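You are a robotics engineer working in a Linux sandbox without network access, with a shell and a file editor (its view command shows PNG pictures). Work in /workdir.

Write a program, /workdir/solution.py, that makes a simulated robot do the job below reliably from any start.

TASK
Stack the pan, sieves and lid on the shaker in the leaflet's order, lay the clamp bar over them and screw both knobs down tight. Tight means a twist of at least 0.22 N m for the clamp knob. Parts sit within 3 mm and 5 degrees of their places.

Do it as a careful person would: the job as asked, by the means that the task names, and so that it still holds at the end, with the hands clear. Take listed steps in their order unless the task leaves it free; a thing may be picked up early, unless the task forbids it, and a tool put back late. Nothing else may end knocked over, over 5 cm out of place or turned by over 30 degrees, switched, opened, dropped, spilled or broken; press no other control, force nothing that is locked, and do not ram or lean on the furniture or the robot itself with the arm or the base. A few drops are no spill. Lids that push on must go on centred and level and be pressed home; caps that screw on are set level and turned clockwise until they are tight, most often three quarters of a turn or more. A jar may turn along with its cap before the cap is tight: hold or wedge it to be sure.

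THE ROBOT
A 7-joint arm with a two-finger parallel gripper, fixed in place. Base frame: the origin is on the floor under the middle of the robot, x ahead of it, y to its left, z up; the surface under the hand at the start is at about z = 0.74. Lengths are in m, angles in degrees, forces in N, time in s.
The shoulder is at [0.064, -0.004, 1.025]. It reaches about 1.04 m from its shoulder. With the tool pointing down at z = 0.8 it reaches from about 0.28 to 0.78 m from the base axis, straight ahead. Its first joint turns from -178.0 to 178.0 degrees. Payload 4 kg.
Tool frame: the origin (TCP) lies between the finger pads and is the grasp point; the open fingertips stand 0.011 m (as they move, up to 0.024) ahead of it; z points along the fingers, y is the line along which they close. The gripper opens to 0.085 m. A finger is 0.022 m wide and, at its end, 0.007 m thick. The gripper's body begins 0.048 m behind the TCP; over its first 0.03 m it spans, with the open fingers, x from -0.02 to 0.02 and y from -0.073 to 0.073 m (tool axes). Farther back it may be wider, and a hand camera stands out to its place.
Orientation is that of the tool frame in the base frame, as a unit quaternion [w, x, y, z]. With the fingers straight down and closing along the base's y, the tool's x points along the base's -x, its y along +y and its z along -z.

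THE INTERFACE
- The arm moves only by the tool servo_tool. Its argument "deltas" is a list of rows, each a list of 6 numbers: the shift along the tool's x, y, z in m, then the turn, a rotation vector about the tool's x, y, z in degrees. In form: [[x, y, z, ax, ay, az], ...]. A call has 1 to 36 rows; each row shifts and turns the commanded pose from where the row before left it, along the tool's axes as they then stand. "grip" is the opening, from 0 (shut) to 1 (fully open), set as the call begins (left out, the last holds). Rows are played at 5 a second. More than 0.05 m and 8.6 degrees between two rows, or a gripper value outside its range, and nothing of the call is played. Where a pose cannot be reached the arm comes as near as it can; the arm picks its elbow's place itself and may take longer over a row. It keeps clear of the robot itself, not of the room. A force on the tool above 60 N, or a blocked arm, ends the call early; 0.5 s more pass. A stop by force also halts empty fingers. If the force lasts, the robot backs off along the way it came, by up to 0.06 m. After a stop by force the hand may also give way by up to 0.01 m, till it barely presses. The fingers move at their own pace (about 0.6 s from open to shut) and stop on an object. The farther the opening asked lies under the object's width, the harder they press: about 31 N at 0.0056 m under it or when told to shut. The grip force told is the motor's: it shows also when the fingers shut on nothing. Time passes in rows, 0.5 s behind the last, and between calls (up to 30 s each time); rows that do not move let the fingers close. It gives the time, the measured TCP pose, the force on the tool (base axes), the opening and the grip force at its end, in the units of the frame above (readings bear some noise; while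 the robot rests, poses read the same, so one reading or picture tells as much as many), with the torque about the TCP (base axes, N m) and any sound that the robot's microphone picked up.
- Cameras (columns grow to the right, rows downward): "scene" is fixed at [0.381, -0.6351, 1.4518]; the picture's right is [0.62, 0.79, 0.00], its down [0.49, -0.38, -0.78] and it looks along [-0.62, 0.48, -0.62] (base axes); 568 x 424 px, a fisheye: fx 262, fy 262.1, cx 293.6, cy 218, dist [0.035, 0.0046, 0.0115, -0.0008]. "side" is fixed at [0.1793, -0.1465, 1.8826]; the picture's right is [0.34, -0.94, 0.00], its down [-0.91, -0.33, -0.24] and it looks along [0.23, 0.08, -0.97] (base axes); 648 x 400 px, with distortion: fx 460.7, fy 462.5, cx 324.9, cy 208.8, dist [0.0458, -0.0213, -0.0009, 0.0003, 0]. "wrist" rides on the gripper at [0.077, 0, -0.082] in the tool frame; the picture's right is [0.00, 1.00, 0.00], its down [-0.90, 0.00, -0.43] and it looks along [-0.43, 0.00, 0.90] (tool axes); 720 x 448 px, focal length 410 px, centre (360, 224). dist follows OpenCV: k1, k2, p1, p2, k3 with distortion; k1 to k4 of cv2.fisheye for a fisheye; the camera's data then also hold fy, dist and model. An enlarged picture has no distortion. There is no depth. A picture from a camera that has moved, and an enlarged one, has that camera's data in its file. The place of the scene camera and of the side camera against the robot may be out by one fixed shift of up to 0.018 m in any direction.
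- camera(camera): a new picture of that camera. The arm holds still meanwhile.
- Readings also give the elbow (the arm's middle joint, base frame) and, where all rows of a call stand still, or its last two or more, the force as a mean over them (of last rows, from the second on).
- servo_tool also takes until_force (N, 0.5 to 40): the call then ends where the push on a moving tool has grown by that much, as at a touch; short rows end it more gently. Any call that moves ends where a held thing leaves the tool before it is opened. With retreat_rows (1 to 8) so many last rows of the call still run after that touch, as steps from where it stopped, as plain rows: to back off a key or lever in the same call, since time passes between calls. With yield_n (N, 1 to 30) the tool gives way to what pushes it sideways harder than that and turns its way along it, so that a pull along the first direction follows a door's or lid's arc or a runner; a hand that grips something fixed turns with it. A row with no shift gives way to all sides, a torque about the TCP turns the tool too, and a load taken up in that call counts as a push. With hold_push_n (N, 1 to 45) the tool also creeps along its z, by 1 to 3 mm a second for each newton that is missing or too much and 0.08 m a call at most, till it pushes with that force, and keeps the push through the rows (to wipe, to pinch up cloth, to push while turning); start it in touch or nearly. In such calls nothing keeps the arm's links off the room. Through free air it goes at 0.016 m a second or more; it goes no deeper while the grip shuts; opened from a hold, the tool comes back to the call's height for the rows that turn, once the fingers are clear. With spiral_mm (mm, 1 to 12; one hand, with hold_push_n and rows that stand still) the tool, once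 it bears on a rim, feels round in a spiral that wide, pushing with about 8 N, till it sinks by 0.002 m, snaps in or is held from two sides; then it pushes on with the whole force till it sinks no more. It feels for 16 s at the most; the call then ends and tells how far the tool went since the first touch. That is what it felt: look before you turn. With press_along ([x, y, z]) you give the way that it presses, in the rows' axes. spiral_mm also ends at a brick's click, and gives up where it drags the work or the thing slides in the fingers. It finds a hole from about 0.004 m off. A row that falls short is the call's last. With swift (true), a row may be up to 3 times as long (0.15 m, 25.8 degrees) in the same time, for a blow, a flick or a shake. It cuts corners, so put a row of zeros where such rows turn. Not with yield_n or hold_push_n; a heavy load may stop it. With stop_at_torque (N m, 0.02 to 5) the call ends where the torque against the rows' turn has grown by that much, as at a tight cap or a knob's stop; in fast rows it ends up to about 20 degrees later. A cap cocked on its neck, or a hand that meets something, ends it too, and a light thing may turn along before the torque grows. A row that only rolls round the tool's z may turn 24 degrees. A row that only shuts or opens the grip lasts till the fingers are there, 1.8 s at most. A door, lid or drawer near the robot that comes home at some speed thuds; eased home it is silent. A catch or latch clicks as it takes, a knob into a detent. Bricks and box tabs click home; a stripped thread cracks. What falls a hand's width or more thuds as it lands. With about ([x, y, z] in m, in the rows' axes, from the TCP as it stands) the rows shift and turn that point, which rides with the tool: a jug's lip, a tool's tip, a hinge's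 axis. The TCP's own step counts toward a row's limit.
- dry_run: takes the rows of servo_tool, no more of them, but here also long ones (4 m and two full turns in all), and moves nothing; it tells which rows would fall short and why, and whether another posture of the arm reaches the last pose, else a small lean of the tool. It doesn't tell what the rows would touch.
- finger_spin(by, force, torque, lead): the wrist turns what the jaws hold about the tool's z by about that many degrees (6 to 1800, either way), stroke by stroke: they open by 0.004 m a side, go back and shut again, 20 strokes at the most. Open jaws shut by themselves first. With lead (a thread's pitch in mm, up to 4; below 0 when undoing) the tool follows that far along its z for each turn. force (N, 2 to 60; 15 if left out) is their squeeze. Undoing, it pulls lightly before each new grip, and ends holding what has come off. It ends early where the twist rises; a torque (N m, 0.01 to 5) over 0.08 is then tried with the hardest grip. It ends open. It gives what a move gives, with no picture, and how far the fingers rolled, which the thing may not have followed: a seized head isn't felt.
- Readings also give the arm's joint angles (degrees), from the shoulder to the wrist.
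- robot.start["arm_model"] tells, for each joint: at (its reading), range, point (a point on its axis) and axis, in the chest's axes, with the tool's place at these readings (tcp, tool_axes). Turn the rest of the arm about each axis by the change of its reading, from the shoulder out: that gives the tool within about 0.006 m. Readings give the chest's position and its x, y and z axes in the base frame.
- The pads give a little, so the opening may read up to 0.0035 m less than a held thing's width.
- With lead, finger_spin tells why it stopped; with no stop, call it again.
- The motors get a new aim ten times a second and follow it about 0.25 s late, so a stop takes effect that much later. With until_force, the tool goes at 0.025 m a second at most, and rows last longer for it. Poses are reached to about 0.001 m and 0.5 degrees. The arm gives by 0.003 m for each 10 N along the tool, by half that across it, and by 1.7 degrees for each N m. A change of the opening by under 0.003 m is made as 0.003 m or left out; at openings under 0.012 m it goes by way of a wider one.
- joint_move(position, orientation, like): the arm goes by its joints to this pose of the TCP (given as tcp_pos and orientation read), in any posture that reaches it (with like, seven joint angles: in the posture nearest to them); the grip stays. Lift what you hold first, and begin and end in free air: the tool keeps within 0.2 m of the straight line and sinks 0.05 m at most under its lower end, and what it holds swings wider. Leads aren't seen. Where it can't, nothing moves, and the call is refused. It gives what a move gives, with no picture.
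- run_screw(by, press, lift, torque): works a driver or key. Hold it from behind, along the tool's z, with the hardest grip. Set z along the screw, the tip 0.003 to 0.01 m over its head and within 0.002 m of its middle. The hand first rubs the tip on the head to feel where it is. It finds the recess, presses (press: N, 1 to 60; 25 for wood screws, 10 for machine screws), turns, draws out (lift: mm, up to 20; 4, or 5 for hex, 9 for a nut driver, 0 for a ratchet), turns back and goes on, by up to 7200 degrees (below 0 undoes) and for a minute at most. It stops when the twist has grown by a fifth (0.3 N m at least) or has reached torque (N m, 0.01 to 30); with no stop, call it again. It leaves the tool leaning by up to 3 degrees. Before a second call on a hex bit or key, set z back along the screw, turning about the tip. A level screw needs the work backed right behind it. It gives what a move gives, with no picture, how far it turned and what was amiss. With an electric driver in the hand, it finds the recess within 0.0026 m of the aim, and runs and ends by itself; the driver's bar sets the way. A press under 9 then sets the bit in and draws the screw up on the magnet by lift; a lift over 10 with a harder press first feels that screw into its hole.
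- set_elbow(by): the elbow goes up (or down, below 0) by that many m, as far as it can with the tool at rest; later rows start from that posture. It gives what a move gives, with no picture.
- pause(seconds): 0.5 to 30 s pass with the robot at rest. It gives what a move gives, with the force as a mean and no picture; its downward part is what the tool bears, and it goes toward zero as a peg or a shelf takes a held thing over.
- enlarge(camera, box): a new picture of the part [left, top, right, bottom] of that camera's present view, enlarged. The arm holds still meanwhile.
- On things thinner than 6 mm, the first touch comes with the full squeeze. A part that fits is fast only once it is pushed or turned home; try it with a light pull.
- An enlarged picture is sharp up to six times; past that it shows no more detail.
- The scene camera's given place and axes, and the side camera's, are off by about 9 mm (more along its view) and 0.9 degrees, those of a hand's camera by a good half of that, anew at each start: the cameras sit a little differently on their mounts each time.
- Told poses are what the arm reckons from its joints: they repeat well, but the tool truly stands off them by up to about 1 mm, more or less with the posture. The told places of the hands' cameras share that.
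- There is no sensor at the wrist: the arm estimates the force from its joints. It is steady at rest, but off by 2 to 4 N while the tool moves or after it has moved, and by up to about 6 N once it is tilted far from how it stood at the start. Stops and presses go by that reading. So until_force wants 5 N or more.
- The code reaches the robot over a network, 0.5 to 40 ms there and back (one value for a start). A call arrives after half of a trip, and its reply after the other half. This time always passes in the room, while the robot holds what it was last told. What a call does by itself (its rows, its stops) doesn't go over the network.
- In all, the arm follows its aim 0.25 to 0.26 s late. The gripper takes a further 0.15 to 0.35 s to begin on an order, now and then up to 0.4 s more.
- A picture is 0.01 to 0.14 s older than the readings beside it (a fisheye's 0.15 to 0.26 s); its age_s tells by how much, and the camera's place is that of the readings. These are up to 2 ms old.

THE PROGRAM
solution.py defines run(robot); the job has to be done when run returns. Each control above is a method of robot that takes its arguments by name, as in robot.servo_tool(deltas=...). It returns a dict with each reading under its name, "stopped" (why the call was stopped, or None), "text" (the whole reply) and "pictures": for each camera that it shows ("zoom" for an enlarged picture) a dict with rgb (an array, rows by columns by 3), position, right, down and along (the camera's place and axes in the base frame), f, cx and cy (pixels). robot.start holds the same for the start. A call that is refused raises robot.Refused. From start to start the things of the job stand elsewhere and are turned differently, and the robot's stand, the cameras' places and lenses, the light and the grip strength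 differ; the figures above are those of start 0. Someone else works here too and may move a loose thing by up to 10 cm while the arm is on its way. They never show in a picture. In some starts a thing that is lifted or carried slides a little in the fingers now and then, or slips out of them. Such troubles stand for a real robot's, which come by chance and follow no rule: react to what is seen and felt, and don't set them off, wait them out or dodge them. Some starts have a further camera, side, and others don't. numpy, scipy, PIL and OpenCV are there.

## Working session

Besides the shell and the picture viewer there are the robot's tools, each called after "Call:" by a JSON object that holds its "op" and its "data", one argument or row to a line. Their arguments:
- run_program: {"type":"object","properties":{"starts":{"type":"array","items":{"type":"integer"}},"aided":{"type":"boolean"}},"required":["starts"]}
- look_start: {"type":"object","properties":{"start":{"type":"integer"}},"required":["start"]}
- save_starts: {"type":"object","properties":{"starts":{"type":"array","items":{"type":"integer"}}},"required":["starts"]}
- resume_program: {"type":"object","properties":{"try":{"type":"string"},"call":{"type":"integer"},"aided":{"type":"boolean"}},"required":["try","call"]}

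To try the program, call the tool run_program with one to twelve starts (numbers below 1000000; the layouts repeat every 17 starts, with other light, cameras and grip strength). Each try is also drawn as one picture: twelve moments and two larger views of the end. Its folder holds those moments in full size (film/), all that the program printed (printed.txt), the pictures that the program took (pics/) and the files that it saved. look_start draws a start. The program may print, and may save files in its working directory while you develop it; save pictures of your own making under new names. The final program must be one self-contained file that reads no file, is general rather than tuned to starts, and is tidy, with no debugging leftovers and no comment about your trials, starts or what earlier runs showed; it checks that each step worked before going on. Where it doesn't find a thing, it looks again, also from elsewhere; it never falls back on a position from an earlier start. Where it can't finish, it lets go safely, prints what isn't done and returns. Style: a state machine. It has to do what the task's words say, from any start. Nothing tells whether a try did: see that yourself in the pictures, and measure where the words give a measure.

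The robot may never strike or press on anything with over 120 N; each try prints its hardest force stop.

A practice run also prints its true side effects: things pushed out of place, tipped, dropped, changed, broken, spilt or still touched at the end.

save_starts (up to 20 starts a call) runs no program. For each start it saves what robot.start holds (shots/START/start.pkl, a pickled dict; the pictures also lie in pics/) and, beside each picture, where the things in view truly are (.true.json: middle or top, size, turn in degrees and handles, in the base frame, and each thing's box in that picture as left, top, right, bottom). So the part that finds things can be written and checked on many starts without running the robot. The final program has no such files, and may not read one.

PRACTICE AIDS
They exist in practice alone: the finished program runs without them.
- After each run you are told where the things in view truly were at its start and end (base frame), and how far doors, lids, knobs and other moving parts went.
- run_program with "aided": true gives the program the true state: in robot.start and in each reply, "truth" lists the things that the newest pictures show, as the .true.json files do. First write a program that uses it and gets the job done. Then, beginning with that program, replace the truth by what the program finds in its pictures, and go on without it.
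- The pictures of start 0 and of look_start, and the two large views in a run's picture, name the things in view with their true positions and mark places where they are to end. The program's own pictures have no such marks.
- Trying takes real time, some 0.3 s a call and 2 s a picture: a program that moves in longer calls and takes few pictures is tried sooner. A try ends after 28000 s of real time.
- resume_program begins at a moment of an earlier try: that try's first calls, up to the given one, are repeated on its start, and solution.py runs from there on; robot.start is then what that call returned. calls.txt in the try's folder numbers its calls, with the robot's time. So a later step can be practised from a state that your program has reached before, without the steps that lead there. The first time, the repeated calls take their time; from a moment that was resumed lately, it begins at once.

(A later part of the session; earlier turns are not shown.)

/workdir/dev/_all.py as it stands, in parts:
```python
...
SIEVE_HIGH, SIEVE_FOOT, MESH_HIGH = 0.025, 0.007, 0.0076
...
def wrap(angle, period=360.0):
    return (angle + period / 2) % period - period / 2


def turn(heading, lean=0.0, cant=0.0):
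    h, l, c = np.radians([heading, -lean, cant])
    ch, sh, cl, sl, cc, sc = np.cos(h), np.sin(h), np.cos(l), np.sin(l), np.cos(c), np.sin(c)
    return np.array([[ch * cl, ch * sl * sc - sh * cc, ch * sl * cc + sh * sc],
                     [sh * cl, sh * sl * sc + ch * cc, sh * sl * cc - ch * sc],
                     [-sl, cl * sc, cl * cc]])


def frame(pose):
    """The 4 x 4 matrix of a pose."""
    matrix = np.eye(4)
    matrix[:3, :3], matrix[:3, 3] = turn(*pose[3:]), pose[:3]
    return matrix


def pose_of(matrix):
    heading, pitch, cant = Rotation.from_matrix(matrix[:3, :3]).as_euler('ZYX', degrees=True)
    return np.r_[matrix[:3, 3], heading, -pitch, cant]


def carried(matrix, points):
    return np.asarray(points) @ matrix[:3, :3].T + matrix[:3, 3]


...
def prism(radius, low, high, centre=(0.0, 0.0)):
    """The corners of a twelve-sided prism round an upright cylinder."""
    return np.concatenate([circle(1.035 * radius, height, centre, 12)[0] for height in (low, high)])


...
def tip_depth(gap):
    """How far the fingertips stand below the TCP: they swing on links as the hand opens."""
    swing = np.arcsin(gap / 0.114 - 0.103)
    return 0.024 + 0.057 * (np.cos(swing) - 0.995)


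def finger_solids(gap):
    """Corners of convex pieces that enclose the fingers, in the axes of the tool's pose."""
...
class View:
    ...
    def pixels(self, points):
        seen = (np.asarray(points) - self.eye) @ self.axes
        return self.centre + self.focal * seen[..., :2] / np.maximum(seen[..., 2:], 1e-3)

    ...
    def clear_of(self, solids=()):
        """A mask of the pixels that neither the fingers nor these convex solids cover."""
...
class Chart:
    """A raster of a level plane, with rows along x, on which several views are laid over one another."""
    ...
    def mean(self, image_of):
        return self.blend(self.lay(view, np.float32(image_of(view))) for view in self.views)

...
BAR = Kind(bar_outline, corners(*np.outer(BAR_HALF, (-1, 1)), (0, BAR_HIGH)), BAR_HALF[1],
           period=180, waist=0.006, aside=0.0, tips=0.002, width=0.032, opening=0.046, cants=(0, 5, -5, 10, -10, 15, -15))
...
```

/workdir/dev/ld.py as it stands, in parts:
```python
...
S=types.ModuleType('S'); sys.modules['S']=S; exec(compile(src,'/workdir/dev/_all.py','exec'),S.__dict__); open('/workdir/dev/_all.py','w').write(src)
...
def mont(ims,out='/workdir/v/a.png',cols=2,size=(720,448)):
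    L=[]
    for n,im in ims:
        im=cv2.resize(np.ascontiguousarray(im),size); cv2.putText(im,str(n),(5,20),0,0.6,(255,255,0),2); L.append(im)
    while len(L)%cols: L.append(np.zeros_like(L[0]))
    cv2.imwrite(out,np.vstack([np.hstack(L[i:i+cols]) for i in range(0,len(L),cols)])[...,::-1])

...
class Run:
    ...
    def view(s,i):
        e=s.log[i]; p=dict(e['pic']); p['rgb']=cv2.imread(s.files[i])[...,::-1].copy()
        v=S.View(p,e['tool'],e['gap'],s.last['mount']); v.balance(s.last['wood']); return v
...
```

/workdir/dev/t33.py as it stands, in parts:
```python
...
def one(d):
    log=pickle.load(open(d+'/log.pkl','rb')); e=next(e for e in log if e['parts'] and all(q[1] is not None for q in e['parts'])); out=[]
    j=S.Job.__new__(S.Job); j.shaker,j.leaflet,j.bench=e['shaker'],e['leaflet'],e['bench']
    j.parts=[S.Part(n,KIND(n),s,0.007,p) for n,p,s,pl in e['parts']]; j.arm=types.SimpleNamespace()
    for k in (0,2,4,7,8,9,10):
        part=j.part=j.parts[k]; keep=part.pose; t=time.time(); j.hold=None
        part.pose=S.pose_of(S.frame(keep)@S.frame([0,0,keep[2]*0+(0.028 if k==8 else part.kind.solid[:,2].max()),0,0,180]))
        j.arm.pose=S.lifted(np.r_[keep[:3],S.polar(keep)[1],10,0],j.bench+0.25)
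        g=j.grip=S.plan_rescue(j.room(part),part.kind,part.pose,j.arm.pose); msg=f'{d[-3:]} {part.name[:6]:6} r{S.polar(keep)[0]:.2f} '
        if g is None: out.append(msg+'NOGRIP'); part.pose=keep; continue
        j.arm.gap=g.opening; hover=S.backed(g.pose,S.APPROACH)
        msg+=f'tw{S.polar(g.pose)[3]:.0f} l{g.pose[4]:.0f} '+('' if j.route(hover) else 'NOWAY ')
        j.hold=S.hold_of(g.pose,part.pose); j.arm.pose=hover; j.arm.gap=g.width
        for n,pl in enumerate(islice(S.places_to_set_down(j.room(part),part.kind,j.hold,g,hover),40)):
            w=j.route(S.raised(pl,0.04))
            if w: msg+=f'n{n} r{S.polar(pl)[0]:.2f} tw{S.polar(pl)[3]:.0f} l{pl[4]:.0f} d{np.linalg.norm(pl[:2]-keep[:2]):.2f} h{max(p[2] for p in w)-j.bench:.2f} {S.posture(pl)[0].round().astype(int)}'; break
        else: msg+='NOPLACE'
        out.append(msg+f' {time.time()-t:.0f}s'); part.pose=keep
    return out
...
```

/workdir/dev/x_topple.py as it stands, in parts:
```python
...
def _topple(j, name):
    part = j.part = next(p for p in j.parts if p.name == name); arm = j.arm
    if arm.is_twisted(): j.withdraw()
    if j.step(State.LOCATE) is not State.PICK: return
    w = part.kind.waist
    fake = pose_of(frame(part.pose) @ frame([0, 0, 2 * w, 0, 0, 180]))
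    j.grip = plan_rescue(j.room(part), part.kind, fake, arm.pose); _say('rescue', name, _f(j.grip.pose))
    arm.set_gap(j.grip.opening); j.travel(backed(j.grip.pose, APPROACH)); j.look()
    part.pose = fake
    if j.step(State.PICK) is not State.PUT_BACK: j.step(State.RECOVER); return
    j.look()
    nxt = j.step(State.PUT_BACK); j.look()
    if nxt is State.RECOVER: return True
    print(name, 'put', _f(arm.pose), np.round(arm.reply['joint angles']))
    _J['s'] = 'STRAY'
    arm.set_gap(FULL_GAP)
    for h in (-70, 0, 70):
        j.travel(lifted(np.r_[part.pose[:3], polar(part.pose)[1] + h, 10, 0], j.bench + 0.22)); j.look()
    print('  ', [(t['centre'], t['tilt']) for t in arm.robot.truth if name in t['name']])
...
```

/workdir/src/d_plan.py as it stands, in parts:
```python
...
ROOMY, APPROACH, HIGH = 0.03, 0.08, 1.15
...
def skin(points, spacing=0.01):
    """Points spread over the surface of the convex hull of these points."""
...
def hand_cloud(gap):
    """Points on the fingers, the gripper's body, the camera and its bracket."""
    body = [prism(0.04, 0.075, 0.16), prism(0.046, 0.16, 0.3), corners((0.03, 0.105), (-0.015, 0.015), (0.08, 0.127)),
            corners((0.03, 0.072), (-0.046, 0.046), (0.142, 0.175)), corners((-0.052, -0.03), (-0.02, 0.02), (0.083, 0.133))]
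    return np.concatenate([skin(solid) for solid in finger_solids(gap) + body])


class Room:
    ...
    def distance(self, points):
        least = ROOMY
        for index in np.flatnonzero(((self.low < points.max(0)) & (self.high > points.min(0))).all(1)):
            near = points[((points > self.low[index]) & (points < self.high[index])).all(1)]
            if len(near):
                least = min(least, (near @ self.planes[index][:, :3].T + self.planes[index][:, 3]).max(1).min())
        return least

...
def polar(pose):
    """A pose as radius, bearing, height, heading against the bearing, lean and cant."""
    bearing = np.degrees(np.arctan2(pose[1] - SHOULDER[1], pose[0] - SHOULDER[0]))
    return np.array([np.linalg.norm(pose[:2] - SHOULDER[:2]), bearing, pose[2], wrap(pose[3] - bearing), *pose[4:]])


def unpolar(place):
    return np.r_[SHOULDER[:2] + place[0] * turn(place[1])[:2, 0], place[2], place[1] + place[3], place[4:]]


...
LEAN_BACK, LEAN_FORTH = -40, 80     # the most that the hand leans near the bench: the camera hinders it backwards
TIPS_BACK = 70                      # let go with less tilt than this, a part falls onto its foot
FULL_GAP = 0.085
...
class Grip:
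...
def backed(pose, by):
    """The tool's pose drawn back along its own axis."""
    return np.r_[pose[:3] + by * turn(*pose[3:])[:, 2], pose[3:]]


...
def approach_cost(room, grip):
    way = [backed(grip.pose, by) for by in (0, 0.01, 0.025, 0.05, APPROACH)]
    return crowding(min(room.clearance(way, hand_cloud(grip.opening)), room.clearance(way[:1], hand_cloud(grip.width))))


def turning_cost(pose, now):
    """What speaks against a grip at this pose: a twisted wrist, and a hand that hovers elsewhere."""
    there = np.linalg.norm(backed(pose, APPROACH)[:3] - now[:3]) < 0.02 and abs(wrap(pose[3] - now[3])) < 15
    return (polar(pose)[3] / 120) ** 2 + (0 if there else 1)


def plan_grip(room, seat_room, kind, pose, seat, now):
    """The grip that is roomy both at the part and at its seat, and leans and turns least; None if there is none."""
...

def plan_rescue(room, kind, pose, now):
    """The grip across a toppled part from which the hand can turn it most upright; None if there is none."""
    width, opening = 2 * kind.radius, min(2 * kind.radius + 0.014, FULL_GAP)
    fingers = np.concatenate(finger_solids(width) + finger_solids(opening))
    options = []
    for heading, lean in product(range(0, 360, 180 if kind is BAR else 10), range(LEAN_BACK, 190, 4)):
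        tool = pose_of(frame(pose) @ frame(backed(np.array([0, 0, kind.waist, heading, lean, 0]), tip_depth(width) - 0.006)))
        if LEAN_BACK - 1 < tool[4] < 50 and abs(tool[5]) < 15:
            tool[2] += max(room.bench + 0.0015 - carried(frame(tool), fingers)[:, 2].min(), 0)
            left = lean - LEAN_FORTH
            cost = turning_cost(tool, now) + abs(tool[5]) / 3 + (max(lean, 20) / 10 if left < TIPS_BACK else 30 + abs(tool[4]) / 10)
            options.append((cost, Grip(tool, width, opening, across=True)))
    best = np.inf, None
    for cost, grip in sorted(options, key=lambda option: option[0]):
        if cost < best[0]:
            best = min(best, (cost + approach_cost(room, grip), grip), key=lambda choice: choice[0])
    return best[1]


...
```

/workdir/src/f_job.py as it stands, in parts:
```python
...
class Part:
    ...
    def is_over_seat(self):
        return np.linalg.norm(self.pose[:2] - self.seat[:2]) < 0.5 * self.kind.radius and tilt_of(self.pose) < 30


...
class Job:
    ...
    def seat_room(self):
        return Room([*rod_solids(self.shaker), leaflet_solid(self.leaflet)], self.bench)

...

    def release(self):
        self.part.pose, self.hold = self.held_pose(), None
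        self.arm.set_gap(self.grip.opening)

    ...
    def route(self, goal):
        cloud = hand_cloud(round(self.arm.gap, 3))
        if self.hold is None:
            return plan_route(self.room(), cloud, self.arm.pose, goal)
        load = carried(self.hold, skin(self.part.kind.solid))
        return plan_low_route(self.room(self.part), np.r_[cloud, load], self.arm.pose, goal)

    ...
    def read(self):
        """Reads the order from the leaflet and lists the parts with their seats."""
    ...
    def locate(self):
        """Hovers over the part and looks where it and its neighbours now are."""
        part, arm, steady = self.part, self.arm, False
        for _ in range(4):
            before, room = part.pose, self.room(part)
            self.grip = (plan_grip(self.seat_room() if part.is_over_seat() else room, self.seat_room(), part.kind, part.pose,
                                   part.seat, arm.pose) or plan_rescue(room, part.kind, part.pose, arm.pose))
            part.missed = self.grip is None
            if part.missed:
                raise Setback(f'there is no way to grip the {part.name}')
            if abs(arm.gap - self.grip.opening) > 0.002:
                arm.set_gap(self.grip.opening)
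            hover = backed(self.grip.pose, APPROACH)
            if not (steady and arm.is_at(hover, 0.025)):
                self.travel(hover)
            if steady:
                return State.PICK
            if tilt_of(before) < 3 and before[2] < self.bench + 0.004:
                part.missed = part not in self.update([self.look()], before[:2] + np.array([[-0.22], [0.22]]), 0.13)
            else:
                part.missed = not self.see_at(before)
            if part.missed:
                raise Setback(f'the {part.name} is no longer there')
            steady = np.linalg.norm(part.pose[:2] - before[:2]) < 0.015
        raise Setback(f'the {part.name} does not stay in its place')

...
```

```bash
cd /workdir && python3 - <<'E'
p='/workdir/src/d_plan.py'; s=open(p).read()
old=s[s.index("def plan_rescue"):]
new='''def grips_across(room, kind, pose, now):
    """The grips that span a toppled part: first those from which the hand can turn it most upright."""
    width, opening = 2 * kind.radius, min(2 * kind.radius + 0.014, FULL_GAP)
    fingers = np.concatenate(finger_solids(width) + finger_solids(opening))
    options = []
    for heading, lean in product(range(0, 360, 180 if kind is BAR else 12), range(LEAN_BACK, 190, 4)):
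        tool = pose_of(frame(pose) @ frame(backed(np.array([0, 0, kind.waist, heading, lean, 0]), tip_depth(width) - 0.006)))
        if LEAN_BACK - 1 < tool[4] < 50 and abs(tool[5]) < 15:
            tool[2] += max(room.bench + 0.0015 - carried(frame(tool), fingers)[:, 2].min(), 0)
            cost = max(lean, 20) / 10 if lean < LEAN_FORTH + TIPS_BACK else 30 + abs(tool[4]) / 10
            options.append((cost + turning_cost(tool, now) + abs(tool[5]) / 3, Grip(tool, width, opening, across=True)))
    options = [(cost + approach_cost(room, grip), grip) for cost, grip in options]
    return [grip for cost, grip in sorted(options, key=lambda option: option[0]) if cost < np.inf]


def places_to_set_down(room, kind, hold, grip, now):
    """The tool's poses that bring a held part onto a free spot of the bench, the most upright and roomy first.

    A part that cannot be turned far enough to fall onto its foot is laid down flat on its head.
    """
    upright = wrap(np.degrees(np.arctan2(hold[0, 2], hold[2, 2])) - 90) + 90
    leans = [lean for lean in (min(upright, LEAN_FORTH), LEAN_FORTH - 10) if 0 <= upright - lean < TIPS_BACK]
    spots = [unpolar(np.array([radius, bearing, room.bench, 0, 0, 0])) for radius in np.arange(0.3, 0.6, 0.04)
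             for bearing in np.degrees(np.arange(-0.5, 0.41, 0.04) / radius) if abs(bearing) < 70]

    def effort(pose):
        return np.linalg.norm(pose[:2] - now[:2]) + 3 * abs(polar(pose)[0] - 0.45) + abs(wrap(pose[3] - now[3])) / 600

    for lean in [*leans, upright - 180] if upright > 120 else leans:
        load = carried(frame([0, 0, 0, 0, lean, 0]) @ hold, kind.solid)
        hand = hand_cloud(grip.opening) @ turn(0, lean)[2]
        offset = np.r_[load[:, :2].mean(0), min(load[:, 2].min(), hand.min() - 0.012 * (lean > 45))]
        for margin in (0.04, 0.015, -0.015):
            around = skin(prism(np.abs(kind.solid[:, 0]).max() + margin, 0.01, SIEVE_HIGH), 0.02)
            options = [np.r_[spot[:3] - turn(spot[3] + twist) @ offset, spot[3] + twist, lean, 0] for spot in spots
                       if room.distance(around + spot[:3]) >= ROOMY for twist in range(-150, 151, 15)]
            yield from (pose for pose in sorted(options, key=effort) if approach_cost(room, replace(grip, pose=pose)) < 1)
'''
open(p,'w').write(s.replace(old,new))
p='/workdir/src/f_job.py'; s=open(p).read()
def rep(a,b,n=1):
    global s
    assert s.count(a)>=1,a
    s=s.replace(a,b)
rep("""            before, room = part.pose, self.room(part)
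            self.grip = (plan_grip(self.seat_room() if part.is_over_seat() else room, self.seat_room(), part.kind, part.pose,
                                   part.seat, arm.pose) or plan_rescue(room, part.kind, part.pose, arm.pose))
""","""            before, self.grip = part.pose, self.choose_grip()
""")
rep("""    def release(self):""","""    def choose_grip(self):
        \"\"\"The best grip that the hand can get to: one to seat the part with, or else one across it.\"\"\"
        part, now, room = self.part, self.arm.pose, self.room(self.part)
        grip = plan_grip(self.seat_room() if part.is_over_seat() else room, self.seat_room(), part.kind, part.pose, part.seat, now)
        if grip is not None and self.route(backed(grip.pose, APPROACH)):
            return grip
        return next((grip for grip in grips_across(room, part.kind, part.pose, now) if self.route(backed(grip.pose, APPROACH))), None)

    def release(self):""")
open(p,'w').write(s)
p='/workdir/dev/t33.py'; s=open(p).read()
rep("g=j.grip=S.plan_rescue(j.room(part),part.kind,part.pose,j.arm.pose);","j.arm.gap=0.085; g=j.grip=j.choose_grip();")
open(p,'w').write(s)
p='/workdir/dev/x_topple.py'; s=open(p).read()
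rep("j.grip = plan_rescue(j.room(part), part.kind, fake, arm.pose);","real, part.pose = part.pose, fake; j.grip = j.choose_grip(); part.pose = real;")
open(p,'w').write(s)
E
OMP_NUM_THREADS=1 python3 dev/t33.py 110 107; ./mk.sh with dev/x_topple.py
```

```text
110 pan    r0.63 tw86 l-36 n2 r0.38 tw106 l80 d0.44 h0.33 [-66  76   0  77 -42 100 162] 4s
110 blue s r0.73 tw-4 l4 n0 r0.42 tw30 l4 d0.46 h0.10 [-70  40   0 115  -6  22  37] 5s
110 yellow r0.51 tw-48 l-40 n7 r0.46 tw-76 l80 d0.13 h0.09 [ -24   73    0   92   65   86 -166] 4s
110 white  r0.48 tw42 l-36 n3 r0.38 tw106 l80 d0.18 h0.15 [ 18  76   0  77 -42 100 162] 3s
110 lid    r0.62 tw89 l-40 n0 r0.38 tw92 l80 d0.24 h0.12 [-73  74   0  90 -49  91 167] 2s
110 bar    r0.62 tw-70 l-32 n1 r0.38 tw-93 l80 d0.46 h0.18 [ -29   69    0   91   48   94 -165] 1s
110 knob   r0.56 tw56 l-32 n7 r0.38 tw-93 l80 d0.29 h0.12 [  86   74    0   89   49   91 -167] 4s
107 pan    r0.68 tw122 l-36 n0 r0.46 tw91 l80 d0.38 h0.12 [  8  77   0  76 -55  96 157] 2s
107 blue s r0.40 tw-118 l-40 n20 r0.42 tw-91 l80 d0.37 h0.09 [ -32   75    0   84   53   93 -163] 16s
107 yellow r0.65 tw-108 l-40 n7 r0.42 tw-91 l80 d0.30 h0.09 [ -32   75    0   84   53   93 -163] 5s
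107 white  r0.38 tw66 l-40 n28 r0.46 tw91 l80 d0.27 h0.09 [  8  77   0  76 -55  96 157] 12s
107 lid    r0.63 tw-122 l-40 n4 r0.42 tw-91 l80 d0.36 h0.09 [ -31   75    0   83   52   94 -162] 3s
107 bar    r0.76 NOGRIP
107 knob   r0.58 tw74 l-40 n4 r0.46 tw92 l80 d0.20 h0.09 [ 12  77   0  74 -54  97 157] 3s
1574 solution.py
```

Call:
{"op": "run_program", "data": {
  "starts": [110,115],
  "aided": true
}}

```text
start 110: the program ran to its end; ended at 497 s after 193 calls; force stops 0; side effects: sv green on the floor; sv lid on the floor; sv bar on the floor; picture: runs/018_start110/film.png
truly, at the start (base frame, m): catch pan middle [0.685, 0.105, 0.752], turned -91.0 degrees; purple sieve middle [0.419, 0.066, 0.752], turned -32.0 degrees; blue sieve middle [0.672, -0.388, 0.752], turned -2.0 degrees; green sieve middle [0.44, 0.355, 0.752], turned 166.0 degrees; yellow sieve middle [0.403, -0.373, 0.752], turned -117.0 degrees; orange sieve middle [0.593, 0.3, 0.752], turned 1.0 degrees; red sieve middle [0.762, -0.153, 0.752], turned -21.0 degrees; white sieve middle [0.477, 0.236, 0.752], turned -20.0 degrees; sieve lid middle [0.523, -0.405, 0.754], turned -1.0 degrees; clamp bar middle [0.647, -0.191, 0.746], turned 91.0 degrees; clamp knob middle [0.482, -0.286, 0.75], turned -5.0 degrees; clamp knob middle [0.59, 0.19, 0.75], turned -153.0 degrees
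truly, at the end (base frame, m): catch pan middle [0.685, 0.104, 0.752], turned -90.0 degrees; purple sieve middle [0.419, 0.066, 0.752], turned -32.0 degrees; blue sieve middle [0.672, -0.388, 0.752], turned -2.0 degrees; green sieve middle [0.188, 0.358, 0.012], turned 145.0 degrees; yellow sieve middle [0.403, -0.373, 0.752], turned -117.0 degrees; orange sieve middle [0.593, 0.3, 0.752], turned 1.0 degrees; red sieve middle [0.762, -0.153, 0.752], turned -21.0 degrees; white sieve middle [0.347, -0.183, 0.752], turned -7.0 degrees; sieve lid middle [0.052, -0.453, 0.014], turned -43.0 degrees; clamp bar middle [0.0, 0.269, 0.041], turned -79.0 degrees; clamp knob middle [0.548, -0.231, 0.75], turned -173.0 degrees; clamp knob middle [0.59, 0.19, 0.75], turned -153.0 degrees
#34 PICK pan - slip z89
green sieve put [257.1 378.6 801.3 -38.5  80.3   0.5] [ 115.   82.   40.   74.   18.   86. -134.]
   [([0.188, 0.358, 0.012], 0)]
white sieve put [ 332.6 -248.7  801.7   74.4   79.9    0.1] [-79.  78. -17.  71. -25. 100. 152.]
   [([0.347, -0.183, 0.752], 180)]
lid put [ 129.4 -424.1  801.    21.4   80.2    0.5] [-128.   83.  -35.   70.  -21.   89.  137.]
   [([0.052, -0.453, 0.014], 0)]
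bar put [325.6 120.2 833.7 -70.7 -31.9   0.2] [-23.  32. -22. 129. -30.  38. -41.]
   [([0.0, 0.269, 0.041], 21)]
knob put [ 518.9 -296.9  802.1   66.5   79.8   -0.1] [-71.  91. -39.  41. -24. 100. 125.]
   [([0.548, -0.231, 0.75], 180), ([0.59, 0.19, 0.75], 0)]

start 115: the program ran to its end; ended at 537 s after 208 calls; force stops 0; side effects: sv white on the floor; picture: runs/018_start115/film.png
truly, at the start (base frame, m): catch pan middle [0.525, 0.371, 0.752], turned 103.0 degrees; purple sieve middle [0.222, 0.029, 0.752], turned -12.0 degrees; blue sieve middle [0.282, -0.202, 0.752], turned 176.0 degrees; green sieve middle [0.314, 0.154, 0.752], turned -7.0 degrees; yellow sieve middle [0.292, -0.329, 0.752], turned -138.0 degrees; orange sieve middle [0.365, 0.262, 0.752], turned -102.0 degrees; red sieve middle [0.557, -0.43, 0.752], turned 127.0 degrees; white sieve middle [0.246, 0.281, 0.752], turned 157.0 degrees; sieve lid middle [0.389, -0.449, 0.754], turned 96.0 degrees; clamp bar middle [0.569, -0.24, 0.746], turned -86.0 degrees; clamp knob middle [0.184, -0.169, 0.75], turned -175.0 degrees; clamp knob middle [0.502, 0.084, 0.75], turned 78.0 degrees
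truly, at the end (base frame, m): catch pan middle [0.637, 0.059, 0.752], turned -71.0 degrees; purple sieve middle [0.222, 0.029, 0.752], turned -12.0 degrees; blue sieve middle [0.282, -0.202, 0.752], turned 176.0 degrees; green sieve middle [0.437, 0.425, 0.752], turned -3.0 degrees; yellow sieve middle [0.292, -0.329, 0.752], turned -138.0 degrees; orange sieve middle [0.365, 0.262, 0.752], turned -102.0 degrees; red sieve middle [0.557, -0.43, 0.752], turned 127.0 degrees; white sieve middle [0.141, 0.301, 0.012], turned 125.0 degrees; sieve lid middle [0.435, -0.316, 0.754], turned -147.0 degrees; clamp bar middle [0.574, -0.247, 0.746], turned 53.0 degrees; clamp knob middle [0.577, -0.061, 0.75], turned -36.0 degrees; clamp knob middle [0.502, 0.084, 0.75], turned 78.0 degrees
pan put [644.6 -19.2 803.9  94.9  80.    1. ] [-38. 102. -75.  26.   7. 103. 110.]
   [([0.637, 0.059, 0.752], 180)]
green sieve put [506.1 277.3 803.4 115.6  80.2  -0.1] [-28.  99. -71.  70.   5.  70. 109.]
   [([0.437, 0.425, 0.752], 0)]
white sieve put [148.6 358.5 803.2 -41.1  80.1   0.2] [ 137.  104.   85.   73.  -24.  101. -102.]
   [([0.141, 0.301, 0.012], 0)]
lid put [ 466.6 -263.2  803.9 -119.8   79.9    1.3] [ 35. 103.  81.  80. -19.  71. -98.]
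   [([0.442, -0.301, 0.754], 180)]
bar put [ 538.  -297.   839.3   52.6   79.8    0.7] [-71.  78. -22.  62. -47.  88. 135.]
   [([0.574, -0.247, 0.746], 180)]
knob put [ 508.6 -181.1  803.3   63.4   80.2   -0.3] [-73.  81. -33.  77. -34.  76. 140.]
   [([0.577, -0.061, 0.75], 0), ([0.502, 0.084, 0.75], 0)]
```

```bash
cd /workdir && cat > dev/t34.py <<'E'
import sys; sys.path.insert(0,'/workdir/dev')
from ld import *
ims=[]
for n in ('018_start110','018_start115'):
    R=Run(n); vs=[R.view(i) for i in range(10)]; b=R.last['bench']
    ch=S.Chart(vs,[v.clear_of() for v in vs],np.array([[0,-0.9],[1.1,0.8]]),b,0.0025)
    im=np.dstack([ch.mean(lambda v:v.rgb[...,c]) for c in range(3)]).clip(0,255).astype('u1').copy()
    for x in np.arange(0,1.1,0.1): cv2.putText(im,f'{x:.1f}',(0,int(x/0.0025)+4),0,0.4,(255,0,255),1)
    w=ch.mean(lambda v:v.bench); ims+=[(n,im),('wood',np.dstack([w*255]*3).astype('u1'))]
mont(ims,size=(680,440))
E
python3 dev/t34.py; grep -A12 "^PUT_BACK green" runs/018_start115/out.txt | cut -c1-200
```

```text
PUT_BACK green sieve
   #67 servo 4  t192 [308.7 201.2 859.5  96.2 -32.1   0.3] g79.3 [-1.2  1.  -0.6] [ 44  37 -20 107  31  70  14]  
   #68 servo 30  t198 [472.6 347.1 860.2 115.7  79.7  -0.7] g79.3 [-0.8  0.9  2.7] [-25  94 -74  81   3  56 104]  
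   #69 servo 4  t200 [472.3 348.7 828.8 115.6  80.2  -0.1] g79.3 [1.2 2.  3.7] [-24  98 -72  79   4  58 106]  
   #70 servo 16 {'until_force': 6} t204 [472.7 348.4 789.2 115.6  80.2  -0.1] g79.3 [-0.6  0.7  2.7] [-23 101 -71  76   5  58 109]  
   #71 servo 4 {'grip': 1.0} t205 [472.7 348.4 789.3 115.3  80.2   0.3] g85.3 [-0.6  0.7  3.2] [-23 101 -71  76   5  58 109]  
   #72 servo 8  t207 [506.1 277.3 803.4 115.6  80.2  -0.1] g85.3 [-0.5  1.5  1.6] [-28  99 -71  70   5  70 109]  
   #73 pic 21
   #74 servo 4 {'grip': 1.0} t209 [506.  277.4 803.3 115.3  80.2   0.3] g85.3 [-0.6  1.5  1.6] [-28  99 -71  70   5  70 109]  
   #75 servo 13  t212 [ 505.5  278.  1070.3  115.4   80.     0.2] g85.3 [1.3 0.4 3.2] [-30  75 -81  74  -8  73  91]  
   #76 servo 36  t220 [ 474.7  348.1 1070.6  -15.6   16.8    0.1] g85.3 [0.6 0.5 1.9] [ 50  26   3  71  14  76 -66]  
   #77 servo 11  t223 [ 470.4  354.9 1070.   -29.    10.     0.2] g85.3 [-0.5  0.   0.8] [ 49  30   5  62   7  85 -74]  
   #78 servo 7  t225 [469.5 355.3 959.9 -29.4   9.8  -0. ] g85.3 [-0.1  1.1  2.5] [ 49  34   5  77   7  67 -77]  
```

View /workdir/v/a.png

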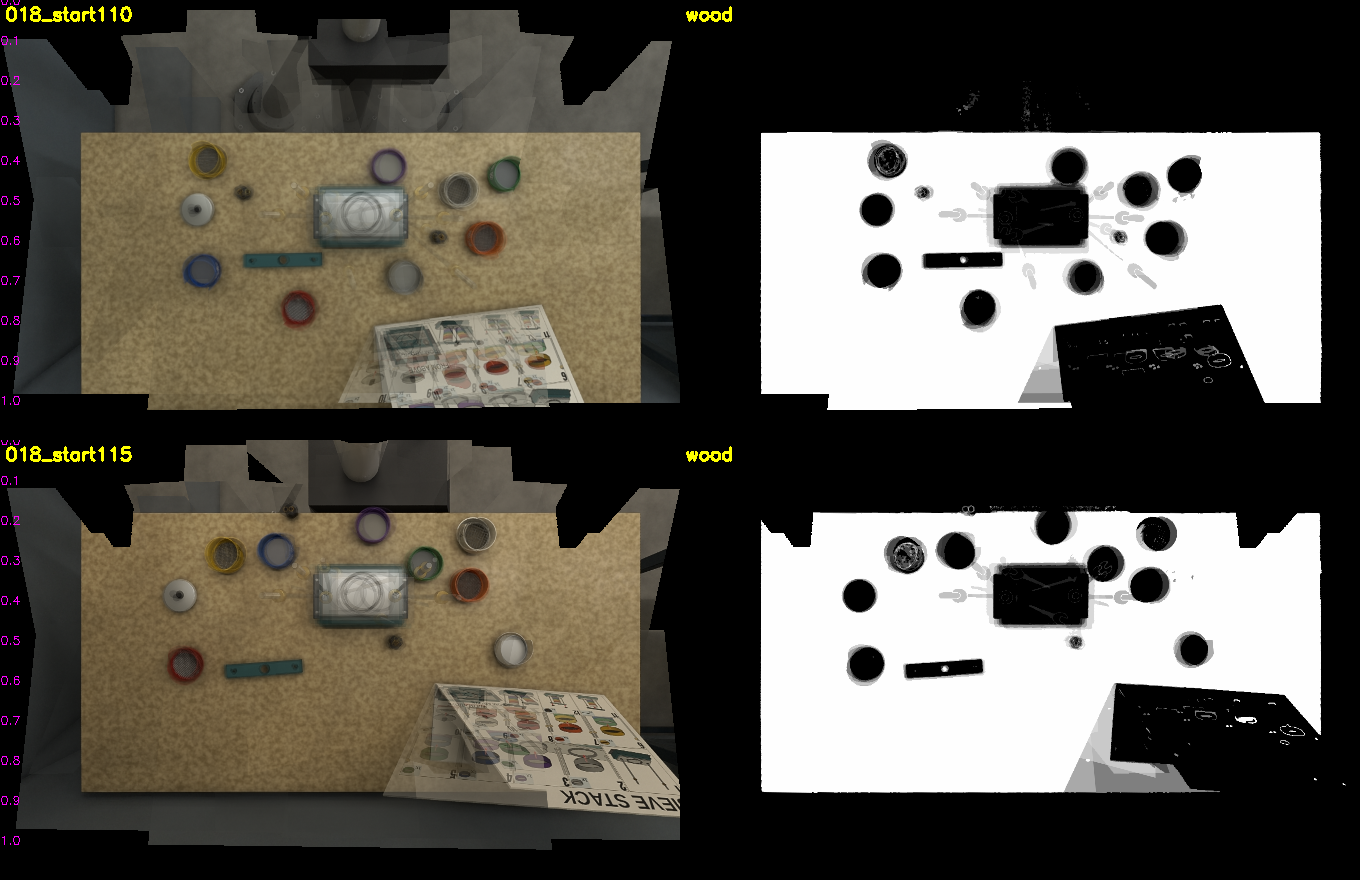

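```bash
cd /workdir && cat > dev/t35.py <<'E'
import sys; sys.path.insert(0,'/workdir/dev')
from ld import *
ims=[]
for n,names in (('018_start110',['white sieve','knob']),('018_start115',['lid','bar'])):
    R=Run(n)
    for nm in names:
        I=[i for i,e in enumerate(R.log) if e['state']=='STRAY' and e['part']==nm]
        for i in I[:3]:
            e=R.log[i]; v=R.view(i); t=max((t for t in e['truth'] if nm in t['name']),key=lambda t:t['tilt']); x,y=v.pixels(np.array(t['centre'])).astype(int)
            h={'knob':40,'bar':140}.get(nm,75); P=np.pad(v.rgb,((200,200),(200,200),(0,0)))
            ims.append((f'{nm} {i} t{t["tilt"]}',(255*(P[y+200-h:y+200+h,x+200-h:x+200+h]/255.)**.8).astype('u1')))
mont(ims,cols=6,size=(260,260))
E
python3 dev/t35.py
```

```text
(no output)
```

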